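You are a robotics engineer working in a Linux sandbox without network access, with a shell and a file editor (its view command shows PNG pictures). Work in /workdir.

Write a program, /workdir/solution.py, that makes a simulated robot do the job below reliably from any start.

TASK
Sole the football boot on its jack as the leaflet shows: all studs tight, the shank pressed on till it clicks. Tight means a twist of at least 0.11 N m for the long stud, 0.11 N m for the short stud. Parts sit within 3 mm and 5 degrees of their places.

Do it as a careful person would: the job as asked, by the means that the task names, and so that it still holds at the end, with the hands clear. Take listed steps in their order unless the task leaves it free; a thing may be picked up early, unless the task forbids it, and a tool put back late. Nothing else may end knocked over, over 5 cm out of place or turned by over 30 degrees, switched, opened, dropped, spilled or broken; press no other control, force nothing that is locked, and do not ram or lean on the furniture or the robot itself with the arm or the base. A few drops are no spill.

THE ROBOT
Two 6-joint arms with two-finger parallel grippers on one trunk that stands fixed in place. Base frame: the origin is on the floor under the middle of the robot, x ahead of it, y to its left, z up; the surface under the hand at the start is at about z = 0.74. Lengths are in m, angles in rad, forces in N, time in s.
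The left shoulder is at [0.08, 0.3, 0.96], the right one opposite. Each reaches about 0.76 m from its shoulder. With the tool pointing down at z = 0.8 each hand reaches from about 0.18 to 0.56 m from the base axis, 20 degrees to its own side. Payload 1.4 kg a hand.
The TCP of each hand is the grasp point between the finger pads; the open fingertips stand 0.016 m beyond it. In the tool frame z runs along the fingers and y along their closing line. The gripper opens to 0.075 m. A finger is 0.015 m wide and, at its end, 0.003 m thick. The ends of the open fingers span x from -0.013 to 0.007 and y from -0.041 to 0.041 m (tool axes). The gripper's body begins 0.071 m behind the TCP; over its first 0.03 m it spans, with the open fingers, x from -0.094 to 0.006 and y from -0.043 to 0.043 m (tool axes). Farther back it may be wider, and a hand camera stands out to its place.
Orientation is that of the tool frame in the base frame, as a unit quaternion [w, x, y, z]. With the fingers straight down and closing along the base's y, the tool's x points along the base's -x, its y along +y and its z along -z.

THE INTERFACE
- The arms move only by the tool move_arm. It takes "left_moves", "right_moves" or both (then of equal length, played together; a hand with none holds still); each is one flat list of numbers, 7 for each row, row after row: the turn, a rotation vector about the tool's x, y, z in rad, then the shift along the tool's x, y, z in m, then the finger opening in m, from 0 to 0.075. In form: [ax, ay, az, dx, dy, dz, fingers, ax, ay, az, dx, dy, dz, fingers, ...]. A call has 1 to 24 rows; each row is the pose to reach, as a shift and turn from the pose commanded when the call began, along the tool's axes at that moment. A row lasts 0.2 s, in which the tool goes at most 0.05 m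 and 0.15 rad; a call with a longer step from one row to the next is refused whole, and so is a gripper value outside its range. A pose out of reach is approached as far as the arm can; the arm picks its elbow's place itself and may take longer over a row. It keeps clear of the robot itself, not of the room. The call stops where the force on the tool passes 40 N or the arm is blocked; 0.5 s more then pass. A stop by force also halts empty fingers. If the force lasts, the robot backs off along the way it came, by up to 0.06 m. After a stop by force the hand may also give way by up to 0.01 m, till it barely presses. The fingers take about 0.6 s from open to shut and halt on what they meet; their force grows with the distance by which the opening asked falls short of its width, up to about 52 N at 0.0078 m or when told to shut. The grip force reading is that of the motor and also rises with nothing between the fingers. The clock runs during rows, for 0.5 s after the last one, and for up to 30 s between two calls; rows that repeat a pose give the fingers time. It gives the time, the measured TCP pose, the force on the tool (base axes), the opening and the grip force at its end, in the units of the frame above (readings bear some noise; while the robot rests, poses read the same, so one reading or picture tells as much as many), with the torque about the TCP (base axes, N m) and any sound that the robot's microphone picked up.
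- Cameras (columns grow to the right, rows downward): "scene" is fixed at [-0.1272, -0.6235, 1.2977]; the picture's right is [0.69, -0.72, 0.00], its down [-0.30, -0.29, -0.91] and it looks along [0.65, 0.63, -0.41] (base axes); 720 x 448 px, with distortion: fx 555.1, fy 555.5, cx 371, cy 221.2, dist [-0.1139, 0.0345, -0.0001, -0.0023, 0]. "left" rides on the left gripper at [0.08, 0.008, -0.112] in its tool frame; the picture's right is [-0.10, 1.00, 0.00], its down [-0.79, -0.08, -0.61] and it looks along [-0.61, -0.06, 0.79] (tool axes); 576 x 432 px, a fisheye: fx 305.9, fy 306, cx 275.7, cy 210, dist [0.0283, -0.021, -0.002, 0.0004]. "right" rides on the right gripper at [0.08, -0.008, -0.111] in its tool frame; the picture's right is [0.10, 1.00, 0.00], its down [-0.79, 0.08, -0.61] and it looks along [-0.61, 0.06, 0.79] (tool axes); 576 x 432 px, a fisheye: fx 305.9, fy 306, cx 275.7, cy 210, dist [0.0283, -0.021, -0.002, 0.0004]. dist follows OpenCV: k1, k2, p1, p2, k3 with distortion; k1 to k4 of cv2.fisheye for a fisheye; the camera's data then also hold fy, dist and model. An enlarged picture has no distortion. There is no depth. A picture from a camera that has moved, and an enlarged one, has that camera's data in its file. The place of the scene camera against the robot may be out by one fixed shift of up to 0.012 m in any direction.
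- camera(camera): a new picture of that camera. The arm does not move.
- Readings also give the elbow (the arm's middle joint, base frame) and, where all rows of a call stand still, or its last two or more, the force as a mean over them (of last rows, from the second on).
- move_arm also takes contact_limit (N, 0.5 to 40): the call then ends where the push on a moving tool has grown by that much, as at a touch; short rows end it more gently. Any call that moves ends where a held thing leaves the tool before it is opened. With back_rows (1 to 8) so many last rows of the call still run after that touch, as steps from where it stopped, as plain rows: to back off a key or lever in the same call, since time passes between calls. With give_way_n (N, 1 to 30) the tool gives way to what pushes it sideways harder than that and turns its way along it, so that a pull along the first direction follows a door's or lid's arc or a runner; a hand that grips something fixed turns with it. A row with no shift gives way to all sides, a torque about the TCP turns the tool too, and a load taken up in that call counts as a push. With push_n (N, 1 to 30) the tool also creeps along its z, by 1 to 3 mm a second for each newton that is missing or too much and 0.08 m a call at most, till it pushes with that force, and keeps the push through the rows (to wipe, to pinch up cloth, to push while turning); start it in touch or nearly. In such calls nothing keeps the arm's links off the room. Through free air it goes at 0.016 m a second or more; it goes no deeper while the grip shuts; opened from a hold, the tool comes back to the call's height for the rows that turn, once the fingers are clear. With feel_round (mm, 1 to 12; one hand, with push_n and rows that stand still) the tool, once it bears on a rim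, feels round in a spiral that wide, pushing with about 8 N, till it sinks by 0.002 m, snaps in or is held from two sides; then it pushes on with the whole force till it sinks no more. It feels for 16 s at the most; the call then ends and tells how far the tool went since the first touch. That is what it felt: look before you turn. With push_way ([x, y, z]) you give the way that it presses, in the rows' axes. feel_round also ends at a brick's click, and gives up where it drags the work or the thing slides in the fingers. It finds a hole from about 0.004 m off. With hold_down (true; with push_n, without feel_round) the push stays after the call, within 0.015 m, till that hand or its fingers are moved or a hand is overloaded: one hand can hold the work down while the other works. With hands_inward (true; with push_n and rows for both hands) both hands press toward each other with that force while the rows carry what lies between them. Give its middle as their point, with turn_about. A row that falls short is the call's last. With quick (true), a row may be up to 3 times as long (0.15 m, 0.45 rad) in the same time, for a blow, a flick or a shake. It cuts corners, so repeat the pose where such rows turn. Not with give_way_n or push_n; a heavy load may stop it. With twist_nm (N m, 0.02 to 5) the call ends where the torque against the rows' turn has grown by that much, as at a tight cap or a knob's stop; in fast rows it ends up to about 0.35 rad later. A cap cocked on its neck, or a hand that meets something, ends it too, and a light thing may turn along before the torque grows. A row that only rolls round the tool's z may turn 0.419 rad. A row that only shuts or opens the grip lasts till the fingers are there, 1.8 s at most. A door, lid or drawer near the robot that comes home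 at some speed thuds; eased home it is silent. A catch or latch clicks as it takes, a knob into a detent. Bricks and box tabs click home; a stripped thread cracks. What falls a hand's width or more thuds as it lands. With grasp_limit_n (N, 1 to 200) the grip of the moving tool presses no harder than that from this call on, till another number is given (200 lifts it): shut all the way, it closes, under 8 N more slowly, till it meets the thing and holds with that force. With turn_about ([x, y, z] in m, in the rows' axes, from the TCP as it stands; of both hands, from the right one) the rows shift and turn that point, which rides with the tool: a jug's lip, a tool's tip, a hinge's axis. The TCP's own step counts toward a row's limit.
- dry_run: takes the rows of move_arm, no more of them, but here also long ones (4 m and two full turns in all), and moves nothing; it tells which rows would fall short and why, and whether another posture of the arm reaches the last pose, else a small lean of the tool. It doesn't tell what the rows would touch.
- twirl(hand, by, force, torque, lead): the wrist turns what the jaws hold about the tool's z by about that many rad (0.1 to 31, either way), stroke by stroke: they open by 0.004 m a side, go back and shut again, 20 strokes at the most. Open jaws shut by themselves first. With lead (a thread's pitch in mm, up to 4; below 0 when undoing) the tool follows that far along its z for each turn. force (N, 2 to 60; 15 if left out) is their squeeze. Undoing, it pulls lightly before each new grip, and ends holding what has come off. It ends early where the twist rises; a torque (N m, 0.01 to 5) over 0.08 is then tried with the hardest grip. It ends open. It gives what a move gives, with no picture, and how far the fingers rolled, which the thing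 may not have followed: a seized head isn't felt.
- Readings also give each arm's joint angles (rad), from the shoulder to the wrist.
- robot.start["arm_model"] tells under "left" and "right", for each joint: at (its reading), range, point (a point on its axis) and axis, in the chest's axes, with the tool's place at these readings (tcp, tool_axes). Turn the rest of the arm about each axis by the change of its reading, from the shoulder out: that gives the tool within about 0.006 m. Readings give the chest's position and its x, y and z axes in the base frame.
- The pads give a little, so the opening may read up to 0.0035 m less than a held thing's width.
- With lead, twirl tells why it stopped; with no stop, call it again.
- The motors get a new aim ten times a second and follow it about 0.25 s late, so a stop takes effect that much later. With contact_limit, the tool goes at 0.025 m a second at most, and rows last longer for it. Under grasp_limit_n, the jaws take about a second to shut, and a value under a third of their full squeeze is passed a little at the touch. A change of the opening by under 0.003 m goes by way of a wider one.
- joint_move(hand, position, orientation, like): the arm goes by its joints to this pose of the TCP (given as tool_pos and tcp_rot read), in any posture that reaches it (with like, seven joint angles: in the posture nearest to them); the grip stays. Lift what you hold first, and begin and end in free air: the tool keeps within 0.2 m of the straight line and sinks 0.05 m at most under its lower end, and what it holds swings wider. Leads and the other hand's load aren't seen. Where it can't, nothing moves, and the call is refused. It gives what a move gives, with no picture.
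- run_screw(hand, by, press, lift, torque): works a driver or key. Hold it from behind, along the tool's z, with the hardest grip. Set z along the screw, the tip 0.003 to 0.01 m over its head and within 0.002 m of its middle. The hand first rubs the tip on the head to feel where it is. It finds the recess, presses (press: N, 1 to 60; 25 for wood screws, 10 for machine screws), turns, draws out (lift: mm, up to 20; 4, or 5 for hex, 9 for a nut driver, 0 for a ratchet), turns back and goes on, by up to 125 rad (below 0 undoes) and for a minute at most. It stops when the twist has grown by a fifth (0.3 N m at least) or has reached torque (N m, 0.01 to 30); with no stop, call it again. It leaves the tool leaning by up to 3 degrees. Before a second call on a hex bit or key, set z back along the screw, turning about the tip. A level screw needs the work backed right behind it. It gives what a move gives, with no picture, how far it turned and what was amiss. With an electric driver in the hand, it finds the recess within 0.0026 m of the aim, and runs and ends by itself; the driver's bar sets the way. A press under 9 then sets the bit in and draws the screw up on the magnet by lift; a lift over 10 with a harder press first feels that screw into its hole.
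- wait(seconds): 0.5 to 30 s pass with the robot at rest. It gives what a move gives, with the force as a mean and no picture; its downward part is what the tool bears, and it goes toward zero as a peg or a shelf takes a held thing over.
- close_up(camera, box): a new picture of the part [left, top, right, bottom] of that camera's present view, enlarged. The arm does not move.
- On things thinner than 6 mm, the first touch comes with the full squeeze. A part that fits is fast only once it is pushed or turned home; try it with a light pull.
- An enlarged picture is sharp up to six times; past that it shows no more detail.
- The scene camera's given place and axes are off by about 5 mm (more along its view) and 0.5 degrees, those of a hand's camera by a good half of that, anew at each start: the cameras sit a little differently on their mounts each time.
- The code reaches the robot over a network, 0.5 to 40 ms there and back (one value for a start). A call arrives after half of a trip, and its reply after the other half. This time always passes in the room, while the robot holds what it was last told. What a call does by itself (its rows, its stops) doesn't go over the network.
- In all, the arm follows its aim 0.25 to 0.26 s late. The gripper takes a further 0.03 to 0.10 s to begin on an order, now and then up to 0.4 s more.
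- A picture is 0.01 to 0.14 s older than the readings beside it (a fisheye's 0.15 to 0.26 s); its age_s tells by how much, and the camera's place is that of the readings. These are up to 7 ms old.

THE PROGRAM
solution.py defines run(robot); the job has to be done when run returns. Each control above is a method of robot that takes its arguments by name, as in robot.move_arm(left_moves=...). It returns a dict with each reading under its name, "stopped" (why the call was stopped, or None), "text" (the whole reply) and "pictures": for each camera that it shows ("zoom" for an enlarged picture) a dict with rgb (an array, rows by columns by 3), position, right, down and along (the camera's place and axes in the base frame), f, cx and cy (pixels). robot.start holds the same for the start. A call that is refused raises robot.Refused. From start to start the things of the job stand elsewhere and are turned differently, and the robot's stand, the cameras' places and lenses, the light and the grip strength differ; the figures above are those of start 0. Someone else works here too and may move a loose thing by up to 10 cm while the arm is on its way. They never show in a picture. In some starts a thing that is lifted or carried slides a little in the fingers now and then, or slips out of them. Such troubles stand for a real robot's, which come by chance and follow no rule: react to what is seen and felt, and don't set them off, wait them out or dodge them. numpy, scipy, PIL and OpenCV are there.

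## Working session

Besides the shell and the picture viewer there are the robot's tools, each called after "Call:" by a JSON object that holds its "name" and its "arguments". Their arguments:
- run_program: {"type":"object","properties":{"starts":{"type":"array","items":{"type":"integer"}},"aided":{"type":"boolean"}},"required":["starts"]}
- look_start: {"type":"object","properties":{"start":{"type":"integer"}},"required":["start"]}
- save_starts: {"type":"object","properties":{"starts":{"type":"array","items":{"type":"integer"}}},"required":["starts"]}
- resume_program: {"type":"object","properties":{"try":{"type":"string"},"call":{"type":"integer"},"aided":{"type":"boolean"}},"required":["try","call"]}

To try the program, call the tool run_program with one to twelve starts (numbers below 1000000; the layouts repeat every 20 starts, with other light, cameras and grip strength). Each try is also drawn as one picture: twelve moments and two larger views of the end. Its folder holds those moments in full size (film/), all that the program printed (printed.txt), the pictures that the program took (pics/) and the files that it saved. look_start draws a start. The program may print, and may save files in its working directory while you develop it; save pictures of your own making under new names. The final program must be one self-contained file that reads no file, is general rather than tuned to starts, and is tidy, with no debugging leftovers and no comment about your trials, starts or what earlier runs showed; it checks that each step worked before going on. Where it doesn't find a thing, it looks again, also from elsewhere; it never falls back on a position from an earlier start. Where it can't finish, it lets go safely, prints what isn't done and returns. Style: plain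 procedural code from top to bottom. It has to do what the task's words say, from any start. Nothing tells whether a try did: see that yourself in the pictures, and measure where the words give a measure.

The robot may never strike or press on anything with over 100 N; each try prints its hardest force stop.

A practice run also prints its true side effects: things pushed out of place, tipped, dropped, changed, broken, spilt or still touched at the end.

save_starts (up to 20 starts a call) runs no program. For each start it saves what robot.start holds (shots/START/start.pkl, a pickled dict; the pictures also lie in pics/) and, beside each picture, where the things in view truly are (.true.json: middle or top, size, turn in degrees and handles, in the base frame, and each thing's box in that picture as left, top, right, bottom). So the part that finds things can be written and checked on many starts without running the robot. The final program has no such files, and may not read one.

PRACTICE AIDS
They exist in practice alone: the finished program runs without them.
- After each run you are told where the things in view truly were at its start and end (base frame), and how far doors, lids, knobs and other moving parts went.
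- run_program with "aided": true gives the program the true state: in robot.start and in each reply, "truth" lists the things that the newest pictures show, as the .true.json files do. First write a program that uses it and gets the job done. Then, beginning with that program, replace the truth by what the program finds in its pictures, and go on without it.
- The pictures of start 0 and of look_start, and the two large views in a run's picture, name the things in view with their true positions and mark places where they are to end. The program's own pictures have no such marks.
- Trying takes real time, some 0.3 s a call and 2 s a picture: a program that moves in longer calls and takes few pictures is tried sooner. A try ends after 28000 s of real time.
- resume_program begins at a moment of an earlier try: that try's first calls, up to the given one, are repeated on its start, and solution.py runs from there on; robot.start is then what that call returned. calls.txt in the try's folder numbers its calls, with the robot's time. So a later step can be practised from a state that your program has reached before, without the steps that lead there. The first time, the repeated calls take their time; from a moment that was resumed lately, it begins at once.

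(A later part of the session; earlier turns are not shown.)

Call:
{"name": "run_program", "arguments": {"starts": [0,2,3,4]}}

```text
start 0: the program ran to its end; ended at 189 s after 139 calls; force stops 0; side effects: none; picture: runs/027_start0/film.png
truly, at the start (base frame, m): sole plate middle [0.556, 0.372, 0.761], turned 24.0 degrees; long stud middle [0.414, -0.147, 0.76], turned -93.0 degrees; long stud middle [0.461, -0.2, 0.76], turned -93.0 degrees; short stud middle [0.417, -0.097, 0.758], turned -93.0 degrees; short stud middle [0.411, -0.197, 0.758], turned -93.0 degrees; short stud middle [0.467, -0.1, 0.758], turned -93.0 degrees; short stud middle [0.464, -0.15, 0.758], turned -93.0 degrees; shank middle [0.595, -0.109, 0.744], turned -58.0 degrees; stud holder middle [0.439, -0.149, 0.747], turned -93.0 degrees; plate rest middle [0.552, 0.373, 0.747], turned 24.0 degrees; football boot middle [0.538, 0.087, 0.833], turned -90.0 degrees; leaflet middle [0.788, -0.168, 0.873], turned -91.0 degrees
truly, at the end (base frame, m): sole plate middle [0.538, 0.087, 0.909], turned -90.0 degrees; long stud middle [0.413, -0.14, 0.76], turned -94.0 degrees; long stud middle [0.46, -0.193, 0.76], turned -97.0 degrees; short stud middle [0.417, -0.09, 0.758], turned -94.0 degrees; short stud middle [0.409, -0.19, 0.758], turned -94.0 degrees; short stud middle [0.466, -0.094, 0.758], turned -94.0 degrees; short stud middle [0.463, -0.144, 0.758], turned -94.0 degrees; shank middle [0.585, -0.111, 0.744], turned -59.0 degrees; stud holder middle [0.438, -0.142, 0.747], turned -94.0 degrees; leaflet middle [0.788, -0.168, 0.873], turned -91.0 degrees; football boot middle [0.538, 0.087, 0.833], turned -90.0 degrees; plate rest middle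 [0.552, 0.373, 0.747], turned 24.0 degrees
112.9  731.8] yaw 124.0 tilt [3.7 3.3] 0.85 0.98 0.0014902688006266178
 shank [ 595.4 -112.9  731.8] yaw 124.0 tilt [3.7 3.3] grip 0.02 -90 0 48
   miss [  4.8   3.3 -40.5  -3.6 -12.5  -6.1]
   miss [  0.8   3.6  -9.6  17.4 -24.9   7.5]
   miss [ -1.    3.3 -12.6   4.1   3.3  11.1]
   miss [ -7.8   0.7 -13.7   3.   17.6   0.8]
   miss [ -8.2   0.5 -15.9  -5.6  35.9   3.8]
   miss [ -8.4  -0.1 -13.6   3.5  24.8   6. ]
   miss [ -8.6  -0.5 -14.2   2.5  30.    3.4]
   miss [ -8.7  -1.2 -13.   -1.6  20.4  -5.4]
 locate shank_outline [ 585.9 -114.8  735.7] yaw 123.8 tilt [3.1 3.1] 0.88 0.97 0.0012587021438070394
 shank [ 585.9 -114.8  735.7] yaw 123.8 tilt [3.1 3.1] grip 0.08 0 -40 48
   miss [  3.2   7.1 -40.2  32.6 -22.5  -3. ]
   miss [ -0.8   0.4 -13.7  10.2 -10.1   7.3]
   miss [  1.9   6.5  -3.3   4.9 -66.3 -83.6]
   miss [  2.7   5.2  -6.1  -0.2 -28.2  31.9]
   miss [ -0.3   0.9  -8.6  18.2 -43.1 -11.2]
   miss [ -0.6  -4.7  -5.4 -57.1  55.9  27.7]
   miss [ -3.4 -10.6  -4.8 -20.5  23.8 -23.6]
   miss [ -3.6 -11.7  -3.6 -37.2  26.4 -21.9]
 locate shank_outline [ 586.  -114.1  735.9] yaw 123.9 tilt [3.6 3.1] 0.87 0.95 0.0013017316215960186
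 shank [ 586.  -114.1  735.9] yaw 123.9 tilt [3.6 3.1] grip 0.07 0 -40 48
   miss [  3.2   6.2 -41.9  27.9 -24.6  -8.1]
   miss [  1.5   2.4 -12.   -3.2 -58.2 -53.8]
   miss [ 0.7 -0.7 -3.6  4.9 -9.2  7.8]
   miss [ -0.2   4.2  -5.4   6.7 -20.1 -19.4]
   miss [  3.2  -7.3  -3.1 -36.1   4.    5.7]
   miss [-2.1 -3.8 -3.9 -2.5 12.5  5.9]
   miss [ -0.    0.2  -4.8   2.7 -18.9 -20.6]
   miss [  1.2   2.3  -4.6 -16.3 -15.3   9.3]
 locate shank_outline [ 586.4 -113.8  735.3] yaw 123.9 tilt [3.4 3.4] 0.87 0.95 0.0013260185550236577
 shank [ 586.4 -113.8  735.3] yaw 123.9 tilt [3.4 3.4] grip 0.07 0 -40 48
   miss [  3.5   6.  -39.   39.2 -27.   -3.7]
   miss [  0.2   2.4 -13.8  -9.1 -49.9 -50.8]
   miss [  0.2   0.6  -4.2   7.8  -7.9 -13. ]
   miss [ 2.1 -3.8 -3.3 -9.6 -0.3  2.2]
   miss [ -2.6   1.9  -4.  -12.2 -15.7 -13.2]
   miss [  3.3   2.1  -5.8   9.2 -36.2  17.1]
   miss [  2.8   0.4  -5.4 -17.8  -3.8   1.9]
   miss [  1.4   1.   -5.3 -17.8 -17.2   3.7]
Traceback (most recent call last):
  File "solution.py", line 1488, in run
    press_test(get_shank())
               ~~~~~~~~~^^
  File "solution.py", line 1396, in get_shank
    G = take_shank("right", S["shank"])
  File "solution.py", line 1352, in take_shank
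    raise Failed("the shank cannot be gripped")
<run_path>.Failed: the shank cannot be gripped

real time 300

start 2: the program ran to its end; ended at 1232 s after 595 calls; force stops 1, the hardest at 40 N; side effects: none; picture: runs/027_start2/film.png
truly, at the start (base frame, m): sole plate middle [0.423, 0.385, 0.761], turned -29.0 degrees; long stud middle [0.432, -0.207, 0.76], turned -91.0 degrees; long stud middle [0.481, -0.257, 0.76], turned -91.0 degrees; short stud middle [0.433, -0.157, 0.758], turned -91.0 degrees; short stud middle [0.431, -0.257, 0.758], turned -91.0 degrees; short stud middle [0.483, -0.157, 0.758], turned -91.0 degrees; short stud middle [0.482, -0.207, 0.758], turned -91.0 degrees; shank middle [0.608, -0.208, 0.744], turned -82.0 degrees; plate rest middle [0.421, 0.389, 0.747], turned -29.0 degrees; stud holder middle [0.457, -0.207, 0.747], turned -91.0 degrees; football boot middle [0.538, 0.087, 0.833], turned -90.0 degrees; leaflet middle [0.777, -0.173, 0.873], turned -79.0 degrees
truly, at the end (base frame, m): sole plate middle [0.538, 0.086, 0.909], turned -91.0 degrees; long stud middle [0.56, 0.185, 0.915], turned -109.0 degrees; long stud middle [0.52, 0.185, 0.915], turned -110.0 degrees; short stud middle [0.566, 0.053, 0.913], turned -97.0 degrees; short stud middle [0.508, -0.003, 0.913], turned -134.0 degrees; short stud middle [0.511, 0.053, 0.913], turned -143.0 degrees; short stud middle [0.556, -0.003, 0.913], turned -138.0 degrees; shank middle [0.546, 0.116, 0.913], turned -90.0 degrees; plate rest middle [0.421, 0.389, 0.747], turned -29.0 degrees; stud holder middle [0.442, -0.201, 0.747], turned -93.0 degrees; football boot middle [0.537, 0.087, 0.833], turned -91.0 degrees
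nk [ 0.4  2.1 -0.3] yaw 0.3 tilt [-0.  -7.8] 0.8 0.84 in hand [ 0.  -1.6  1.6] [5.67 0.43 0.68]
l t=1213.7 err [ 9.3  1.2 36.5] lag [  2  52  32  -5 -18  13] F [-1.2, -0.7, 11.2] T [0.33, 0.35, 0.03] w 0.0688 57.5 stops so far: 1, the hardest at 40 N
  shank [ 0.7  2.7 -1. ] yaw 3.5 tilt [ 2.2 -3.5] 0.78 0.86 in hand [ 0.2  0.4 -0.7] [-4.7   2.4   2.97]
l t=1215.3 err [11.3  1.6 45.4] lag [  3  65  40  -7 -22  16] F [-5.2, 1.7, 11.3] T [0.12, 0.23, -0.05] w 0.0688 57.2 stops so far: 1, the hardest at 40 N
  shank [ 0.7  1.8 -0.5] yaw 6.5 tilt [ 4.1 -3.3] 0.8 0.78 in hand [ 0.1 -0.9  0.8] [0.16 1.8  2.84]
l t=1217.0 err [13.4  1.3 55. ] lag [  2  74  57 -18 -28  20] F [-3.8, 0.9, 15.6] T [0.13, 0.18, -0.01] w 0.0688 57.1 stops so far: 1, the hardest at 40 N
  shank [ 0.8  1.1 -0. ] yaw 8.4 tilt [ 5.4 -2.7] 0.81 0.76 in hand [ 0.  -0.8  0.5] [-0.32  1.22  1.86]
l t=1218.6 err [16.4  1.9 64. ] lag [  4  79  79 -30 -30  24] F [-4.6, 0.8, 19.0] T [0.21, 0.21, 0.04] w 0.0688 57.0 stops so far: 1, the hardest at 40 N
  shank [0.9 0.8 0.2] yaw 9.1 tilt [ 5.6 -2.8] 0.8 0.77 in hand [ 0.  -0.4  0.3] [0.07 0.31 0.72]
l t=1220.2 err [18.9  1.4 73.3] lag [  3  88  96 -39 -34  28] F [-6.6, 3.1, 19.3] T [0.35, 0.28, -0.03] w 0.0688 57.1 stops so far: 1, the hardest at 40 N
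  shank [ 0.8  1.1 -0.1] yaw 8.5 tilt [ 5.  -1.9] 0.81 0.83 in hand [-0.   0.3 -0.3] [-1.19 -0.38 -0.62]
l t=1221.9 err [21.6  1.1 82.8] lag [  3  99 108 -43 -40  31] F [-6.9, 2.4, 22.9] T [0.35, 0.34, 0.03] w 0.0688 56.8 stops so far: 1, the hardest at 40 N
  shank [ 0.8  1.5 -0.4] yaw 7.3 tilt [ 4.1 -0.8] 0.8 0.91 in hand [ 0.1  0.4 -0.3] [-1.4  -0.69 -1.18]
l t=1223.5 err [0.4 1.7 5.5] lag [  1   7   8 -11  -6   1] F [0.2, -0.7, 2.2] T [0.1, -0.02, 0.03] w 0.0688 57.0 stops so far: 1, the hardest at 40 N
l t=1224.6 err [1.7 1.2 5.6] lag [ 2 10  1  3 -5  2] F [1.1, -0.6, 2.4] T [0.1, 0.02, 0.03] w 0.075 0.0 stops so far: 1, the hardest at 40 N
l t=1226.0 err [-0.1  1.1 -1.3] lag [  1   7 -19  16  -1   2] F [-4.5, 1.3, -2.3] T [0.02, -0.06, 0.0] w 0.075 0.2 stops so far: 1, the hardest at 40 N
  shank [ 0.1  3.2 -2.1] yaw 0.0 tilt [-0.1  1.3] 0.92 0.99 in hand [0.1 4.6 5.4] [-0.5  -0.06  0.3 ]
l t=1229.6 err [ 3.1  0.7 -1.2] lag [  1 -13   7   5  -1  -5] F [1.0, 0.3, -0.2] T [0.05, -0.01, 0.01] w 0.075 0.1 stops so far: 1, the hardest at 40 N
r t=1231.8 err [ 2.  -0.8  2.2] lag [ 0 -3 10 -1 -5 -7] F [1.3, -0.2, 2.0] T [-0.02, 0.03, 0.0] w 0.0751 0.1 stops so far: 1, the hardest at 40 N
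real time 2267

start 3: the program ran to its end; ended at 1174 s after 537 calls; force stops 0; side effects: none; picture: runs/027_start3/film.png
truly, at the start (base frame, m): sole plate middle [0.421, 0.362, 0.761], turned -30.0 degrees; long stud middle [0.397, -0.163, 0.76], turned -87.0 degrees; long stud middle [0.45, -0.21, 0.76], turned -87.0 degrees; short stud middle [0.395, -0.113, 0.758], turned -87.0 degrees; short stud middle [0.4, -0.213, 0.758], turned -87.0 degrees; short stud middle [0.445, -0.11, 0.758], turned -87.0 degrees; short stud middle [0.447, -0.16, 0.758], turned -87.0 degrees; shank middle [0.525, -0.128, 0.744], turned -51.0 degrees; plate rest middle [0.42, 0.366, 0.747], turned -30.0 degrees; stud holder middle [0.422, -0.161, 0.747], turned -87.0 degrees; football boot middle [0.538, 0.087, 0.833], turned -90.0 degrees; leaflet middle [0.808, -0.155, 0.873], turned -92.0 degrees
truly, at the end (base frame, m): sole plate middle [0.538, 0.087, 0.909], turned -90.0 degrees; long stud middle [0.56, 0.185, 0.915], turned -76.0 degrees; long stud middle [0.52, 0.185, 0.915], turned -80.0 degrees; short stud middle [0.567, 0.053, 0.913], turned -98.0 degrees; short stud middle [0.51, -0.003, 0.913], turned -134.0 degrees; short stud middle [0.512, 0.053, 0.913], turned -109.0 degrees; short stud middle [0.558, -0.003, 0.913], turned -137.0 degrees; shank middle [0.545, 0.117, 0.913], turned -90.0 degrees; plate rest middle [0.42, 0.366, 0.747], turned -30.0 degrees; stud holder middle [0.417, -0.154, 0.747], turned -89.0 degrees; football boot middle [0.538, 0.086, 0.833], turned -90.0 degrees
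-0.8 -1. ] 0.79 0.99 in hand [-0.1 -0.1  0.1] [-0.24 -0.12 -0.18]
l t=1152.4 err [ 4.7 -1.9 20.6] lag [ -4  21  33 -16 -12   3] F [-0.3, -1.3, 6.7] T [0.29, 0.19, 0.12] w 0.0684 58.1
  shank [ 0.4  2.3 -0.8] yaw 3.7 tilt [ 2.3 -2.5] 0.77 0.9 in hand [ 0.2 -1.1  1. ] [0.6  2.86 4.02]
l t=1154.1 err [ 6.  -2.4 30.1] lag [ -7  39  33 -12 -20   7] F [-1.6, -1.5, 8.1] T [0.48, 0.21, 0.13] w 0.0684 58.1
  shank [ 0.6  1.7 -0.5] yaw 4.9 tilt [ 2.9 -1.3] 0.76 0.95 in hand [ 0.1 -0.6  0.3] [-1.2   0.62  1.17]
l t=1155.7 err [ 7.6 -3.  39.7] lag [ -9  52  44 -18 -27  12] F [-4.1, -0.4, 9.1] T [0.43, 0.12, 0.18] w 0.0684 57.9
  shank [ 0.7  1.7 -0.4] yaw 6.0 tilt [ 3.6 -2.2] 0.78 0.84 in hand [-0.  -0.1  0.2] [1.12 0.63 1.09]
l t=1157.4 err [ 9.2 -3.8 49.2] lag [-12  63  58 -26 -36  15] F [-6.0, 0.0, 12.3] T [0.49, 0.09, 0.15] w 0.0684 58.1
  shank [ 0.6  1.7 -0.4] yaw 6.5 tilt [ 4.  -2.1] 0.79 0.84 in hand [-0.  -0.1  0. ] [-0.01  0.37  0.4 ]
l t=1159.0 err [10.8 -4.8 58.7] lag [-15  73  74 -36 -42  18] F [-3.5, -1.6, 16.5] T [0.6, 0.21, 0.15] w 0.0684 58.2
  shank [ 0.6  1.5 -0.3] yaw 6.6 tilt [ 4.  -2.2] 0.78 0.84 in hand [ 0.  -0.1  0.1] [0.05 0.07 0.18]
l t=1160.6 err [12.7 -5.7 68.2] lag [-17  82  91 -47 -48  21] F [-5.9, -2.0, 17.8] T [0.73, 0.24, 0.25] w 0.0684 58.4
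  shank [ 0.7  1.5 -0.3] yaw 6.9 tilt [ 4.2 -1.9] 0.78 0.86 in hand [-0.  -0.1  0. ] [-0.39  0.2   0.29]
l t=1162.2 err [15.1 -6.3 77.7] lag [-18  91 109 -56 -51  25] F [-8.3, -0.8, 20.0] T [0.85, 0.29, 0.34] w 0.0684 57.8
  shank [ 0.7  1.6 -0.4] yaw 6.1 tilt [ 3.5 -1.2] 0.76 0.93 in hand [ 0.   0.1 -0.1] [-1.11 -0.49 -0.73]
l t=1163.9 err [20.3 -7.2 87. ] lag [-18  94 131 -57 -59  25] F [-9.5, 0.8, 21.0] T [0.83, 0.18, 0.46] w 0.0684 58.4
  shank [ 0.6  2.9 -1.3] yaw 2.4 tilt [1.  0.5] 0.7 0.99 in hand [ 0.1  1.5 -0.9] [-3.33 -2.19 -3.72]
l t=1165.5 err [0.6 0.3 4.3] lag [-2  7  2 -1 -8  2] F [-5.2, 1.4, -1.7] T [0.17, -0.2, 0.17] w 0.0684 57.9
l t=1167.3 err [ 0.4 -0.2  4.6] lag [ -4   8   2  -1 -14  -1] F [0.1, -0.1, -0.1] T [0.0, -0.01, 0.0] w 0.0748 0.0
l t=1168.6 err [ 0.5 -1.1  1.1] lag [-3  2 -2  5 -2  3] F [-2.8, 1.5, -2.3] T [-0.02, -0.06, 0.01] w 0.0748 0.1
  shank [ 0.4  2.9 -2. ] yaw 0.1 tilt [0.1 1.2] 0.91 0.97 in hand [-0.9 -1.   3.7] [0.74 0.34 0.53]
l t=1172.2 err [ 4.3 -0.6  0.7] lag [-5 -9  9  8 -3 -2] F [1.0, 0.6, 0.3] T [-0.03, -0.04, 0.03] w 0.0748 0.1
r t=1174.4 err [-0.6 -2.5  2.5] lag [ 7  7  3 -4 -1  3] F [1.3, 0.4, 0.6] T [-0.06, 0.01, 0.02] w 0.0458 0.1
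real time 2124

start 4: the program ran to its end; ended at 1400 s after 671 calls; force stops 0; side effects: none; picture: runs/027_start4/film.png
truly, at the start (base frame, m): sole plate middle [0.598, 0.353, 0.761], turned -11.0 degrees; long stud middle [0.387, -0.209, 0.76], turned -56.0 degrees; long stud middle [0.456, -0.223, 0.76], turned -56.0 degrees; short stud middle [0.358, -0.168, 0.758], turned -56.0 degrees; short stud middle [0.415, -0.251, 0.758], turned -56.0 degrees; short stud middle [0.4, -0.14, 0.758], turned -56.0 degrees; short stud middle [0.428, -0.181, 0.758], turned -56.0 degrees; shank middle [0.604, -0.187, 0.744], turned -96.0 degrees; stud holder middle [0.407, -0.195, 0.747], turned -56.0 degrees; football boot middle [0.538, 0.087, 0.833], turned -90.0 degrees; plate rest middle [0.595, 0.356, 0.747], turned -11.0 degrees; leaflet middle [0.797, -0.197, 0.873], turned -76.0 degrees
truly, at the end (base frame, m): sole plate middle [0.538, 0.086, 0.909], turned -91.0 degrees; long stud middle [0.56, 0.184, 0.915], turned -35.0 degrees; long stud middle [0.521, 0.185, 0.915], turned -16.0 degrees; short stud middle [0.508, -0.003, 0.913], turned -108.0 degrees; short stud middle [0.556, -0.004, 0.913], turned -31.0 degrees; short stud middle [0.566, 0.052, 0.913], turned -75.0 degrees; short stud middle [0.51, 0.053, 0.913], turned -83.0 degrees; shank middle [0.546, 0.116, 0.913], turned -90.0 degrees; stud holder middle [0.401, -0.193, 0.747], turned -56.0 degrees; football boot middle [0.537, 0.086, 0.833], turned -91.0 degrees; plate rest middle [0.595, 0.356, 0.747], turned -11.0 degrees
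.1] 0.81 1.0 in hand [ 0.  -0.2  0.1] [-0.23  0.08  0.12]
l t=1378.8 err [ 2.8 -2.4 24.6] lag [-10  33  29 -19 -24   9] F [1.2, -1.4, 6.0] T [0.35, 0.26, 0.09] w 0.0688 51.5
  shank [ 0.5  3.  -1.2] yaw 3.9 tilt [ 2.4 -3.6] 0.81 0.86 in hand [ 0.1 -0.6  0.7] [1.5  2.49 3.64]
l t=1380.4 err [ 4.7 -2.4 33.5] lag [-12  48  31 -15 -32  12] F [-0.5, -1.7, 8.5] T [0.28, 0.28, 0.09] w 0.0688 51.0
  shank [ 0.6  2.5 -0.9] yaw 5.0 tilt [ 3.  -2.5] 0.8 0.92 in hand [ 0.1 -0.5  0.3] [-1.11  0.64  1.04]
l t=1382.1 err [ 6.7 -1.7 42.6] lag [-12  58  45 -24 -40  13] F [-3.9, 2.5, 8.9] T [0.31, 0.24, 0.2] w 0.0688 50.8
  shank [ 0.6  3.9 -2. ] yaw 1.5 tilt [0.5 0. ] 0.82 0.99 in hand [ 0.1  1.2 -0.9] [-2.43 -2.35 -3.47]
l t=1383.8 err [ 8.9 -1.3 52. ] lag [-12  68  61 -35 -48  15] F [-4.3, 2.2, 12.7] T [0.33, 0.28, 0.13] w 0.0688 51.3
  shank [ 0.3  4.1 -2.1] yaw 0.4 tilt [0.  0.4] 0.82 1.0 in hand [-0.2  0.3 -0.1] [-0.35 -0.47 -1.09]
l t=1385.4 err [11.5 -0.6 61.2] lag [-12  81  68 -36 -56  17] F [-3.7, 1.0, 15.7] T [0.57, 0.33, 0.29] w 0.0688 51.0
  shank [ 0.4  2.9 -1.1] yaw 4.4 tilt [ 2.6 -2. ] 0.81 0.83 in hand [ 0.1 -1.4  1.1] [2.25 2.54 3.94]
l t=1387.0 err [14.2  0.1 70.4] lag [-10  90  85 -45 -61  19] F [-7.5, 2.8, 16.9] T [0.37, 0.12, 0.19] w 0.0688 50.8
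  shank [ 0.4  1.8 -0.4] yaw 6.4 tilt [ 3.9 -2. ] 0.81 0.83 in hand [-0.  -0.9  0.6] [0.17 1.2  1.98]
l t=1388.7 err [16.7 -0.4 79.8] lag [-12 101  96 -48 -69  22] F [-6.7, 2.1, 21.4] T [0.54, 0.36, 0.23] w 0.0688 50.9
  shank [ 0.6  2.1 -0.7] yaw 6.1 tilt [ 3.4 -0.7] 0.82 0.94 in hand [ 0.2  0.3 -0.3] [-1.57 -0.29 -0.36]
l t=1390.3 err [19.3 -0.6 89. ] lag [-13 111 110 -55 -76  25] F [-7.0, 1.6, 23.0] T [0.51, 0.35, 0.3] w 0.0688 50.9
  shank [ 0.6  2.3 -0.8] yaw 6.0 tilt [ 3.4 -1. ] 0.82 0.95 in hand [-0.  0.  0.] [ 0.22 -0.02 -0.02]
l t=1391.9 err [-0.8 -0.1  6.7] lag [ -4  12   4  -8 -11   2] F [1.8, 0.0, 1.5] T [0.04, 0.03, 0.12] w 0.0688 51.1
l t=1392.8 err [-2.5 -2.5  6.8] lag [-10  13   3 -11 -11   4] F [-0.8, 0.1, -0.1] T [0.02, -0.02, 0.0] w 0.0753 0.0
l t=1394.1 err [-1.7 -2.3  4. ] lag [ -9  10  -4   1 -11   5] F [-1.9, 0.8, -0.6] T [-0.04, -0.07, 0.06] w 0.0753 0.1
  shank [ 0.1  3.  -2. ] yaw 0.4 tilt [0.  1.3] 0.94 0.99 in hand [1.9 4.1 5.6] [-0.39  0.22  0.42]
l t=1397.8 err [ 2.7 -1.5  3.9] lag [-9 -4 18 -8 -4  6] F [1.8, 0.1, -0.5] T [0.0, 0.01, -0.01] w 0.0753 0.2
r t=1399.9 err [ 3.1 -3.2  4.4] lag [  5 -12  28 -16  -3  18] F [1.0, 0.7, 2.0] T [0.02, 0.01, -0.02] w 0.0456 0.1
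real time 2578
```

```bash
cd /workdir; ls; ls src dev runs | head -150; wc -l src/*.py; cat build.sh
```

```text
build.sh
dev
old
pics
runs
shots
solution.py
src
start0
dev:
L.py
a1.py
a2.py
a3.py
a4.py
a5.py
a6.py
a7.py
a8.py
e1.py
e10.py
e11.py
e12.py
e13.py
e13h.py
e14.py
e15.py
e16.py
e16h.py
e17.py
e18.py
e19.py
e2.py
e3.py
e4.py
e5.py
e6.py
e6h.py
e7.py
e8.py
e9.py
ed.py
f1.py
f2.py
g1.py
g2.py
g3.py
h1.py
h2.py
h3.py
h4.py
h5.py
h6.py
h7.py
h8.py
k1.py
k2.py
k3.py
k4.py
kin.py
lib0.py
ls.py
m1.png
m2.png
mont.py
off.py
pk.py
plate.pkl
s1.py
s2.py
s3.py
s4.py
s5.py
s6.py
sh.py
show.py
t1.py
t2.py
t3.py
t4.py
t5.py
vis0.py

runs:
002_start8
003_start0
004_start0
005_start0
006_start0
007_start0
008_start0
009_start0
010_start0
011_start0
012_start0
013_start0
014_start0
015_start0
016_start0
017_start0
018_start0
019_start0
020_start0
021_start0
022_start0
023_start0
024_start0
025_start1
025_start2
025_start3
025_start4
025_start5
025_start6
025_start7
025_start9
026_start0
026_start2
026_start3
026_start4
027_start0
027_start2
027_start3
027_start4

src:
a_core.py
b_cam.py
c_boot.py
d_plate.py
e_holder.py
f_stud.py
g_shank.py
h_way.py
i_plate.py
j_stud.py
k_shank.py
m_run.py
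z_dev.py
  270 src/a_core.py
  380 src/b_cam.py
   38 src/c_boot.py
   67 src/d_plate.py
   52 src/e_holder.py
   31 src/f_stud.py
   25 src/g_shank.py
  101 src/h_way.py
   86 src/i_plate.py
  258 src/j_stud.py
   96 src/k_shank.py
   14 src/m_run.py
   40 src/z_dev.py
 1458 total
#!/bin/bash
cat src/[a-y]_*.py src/z_dev.py "$@" > solution.py
```

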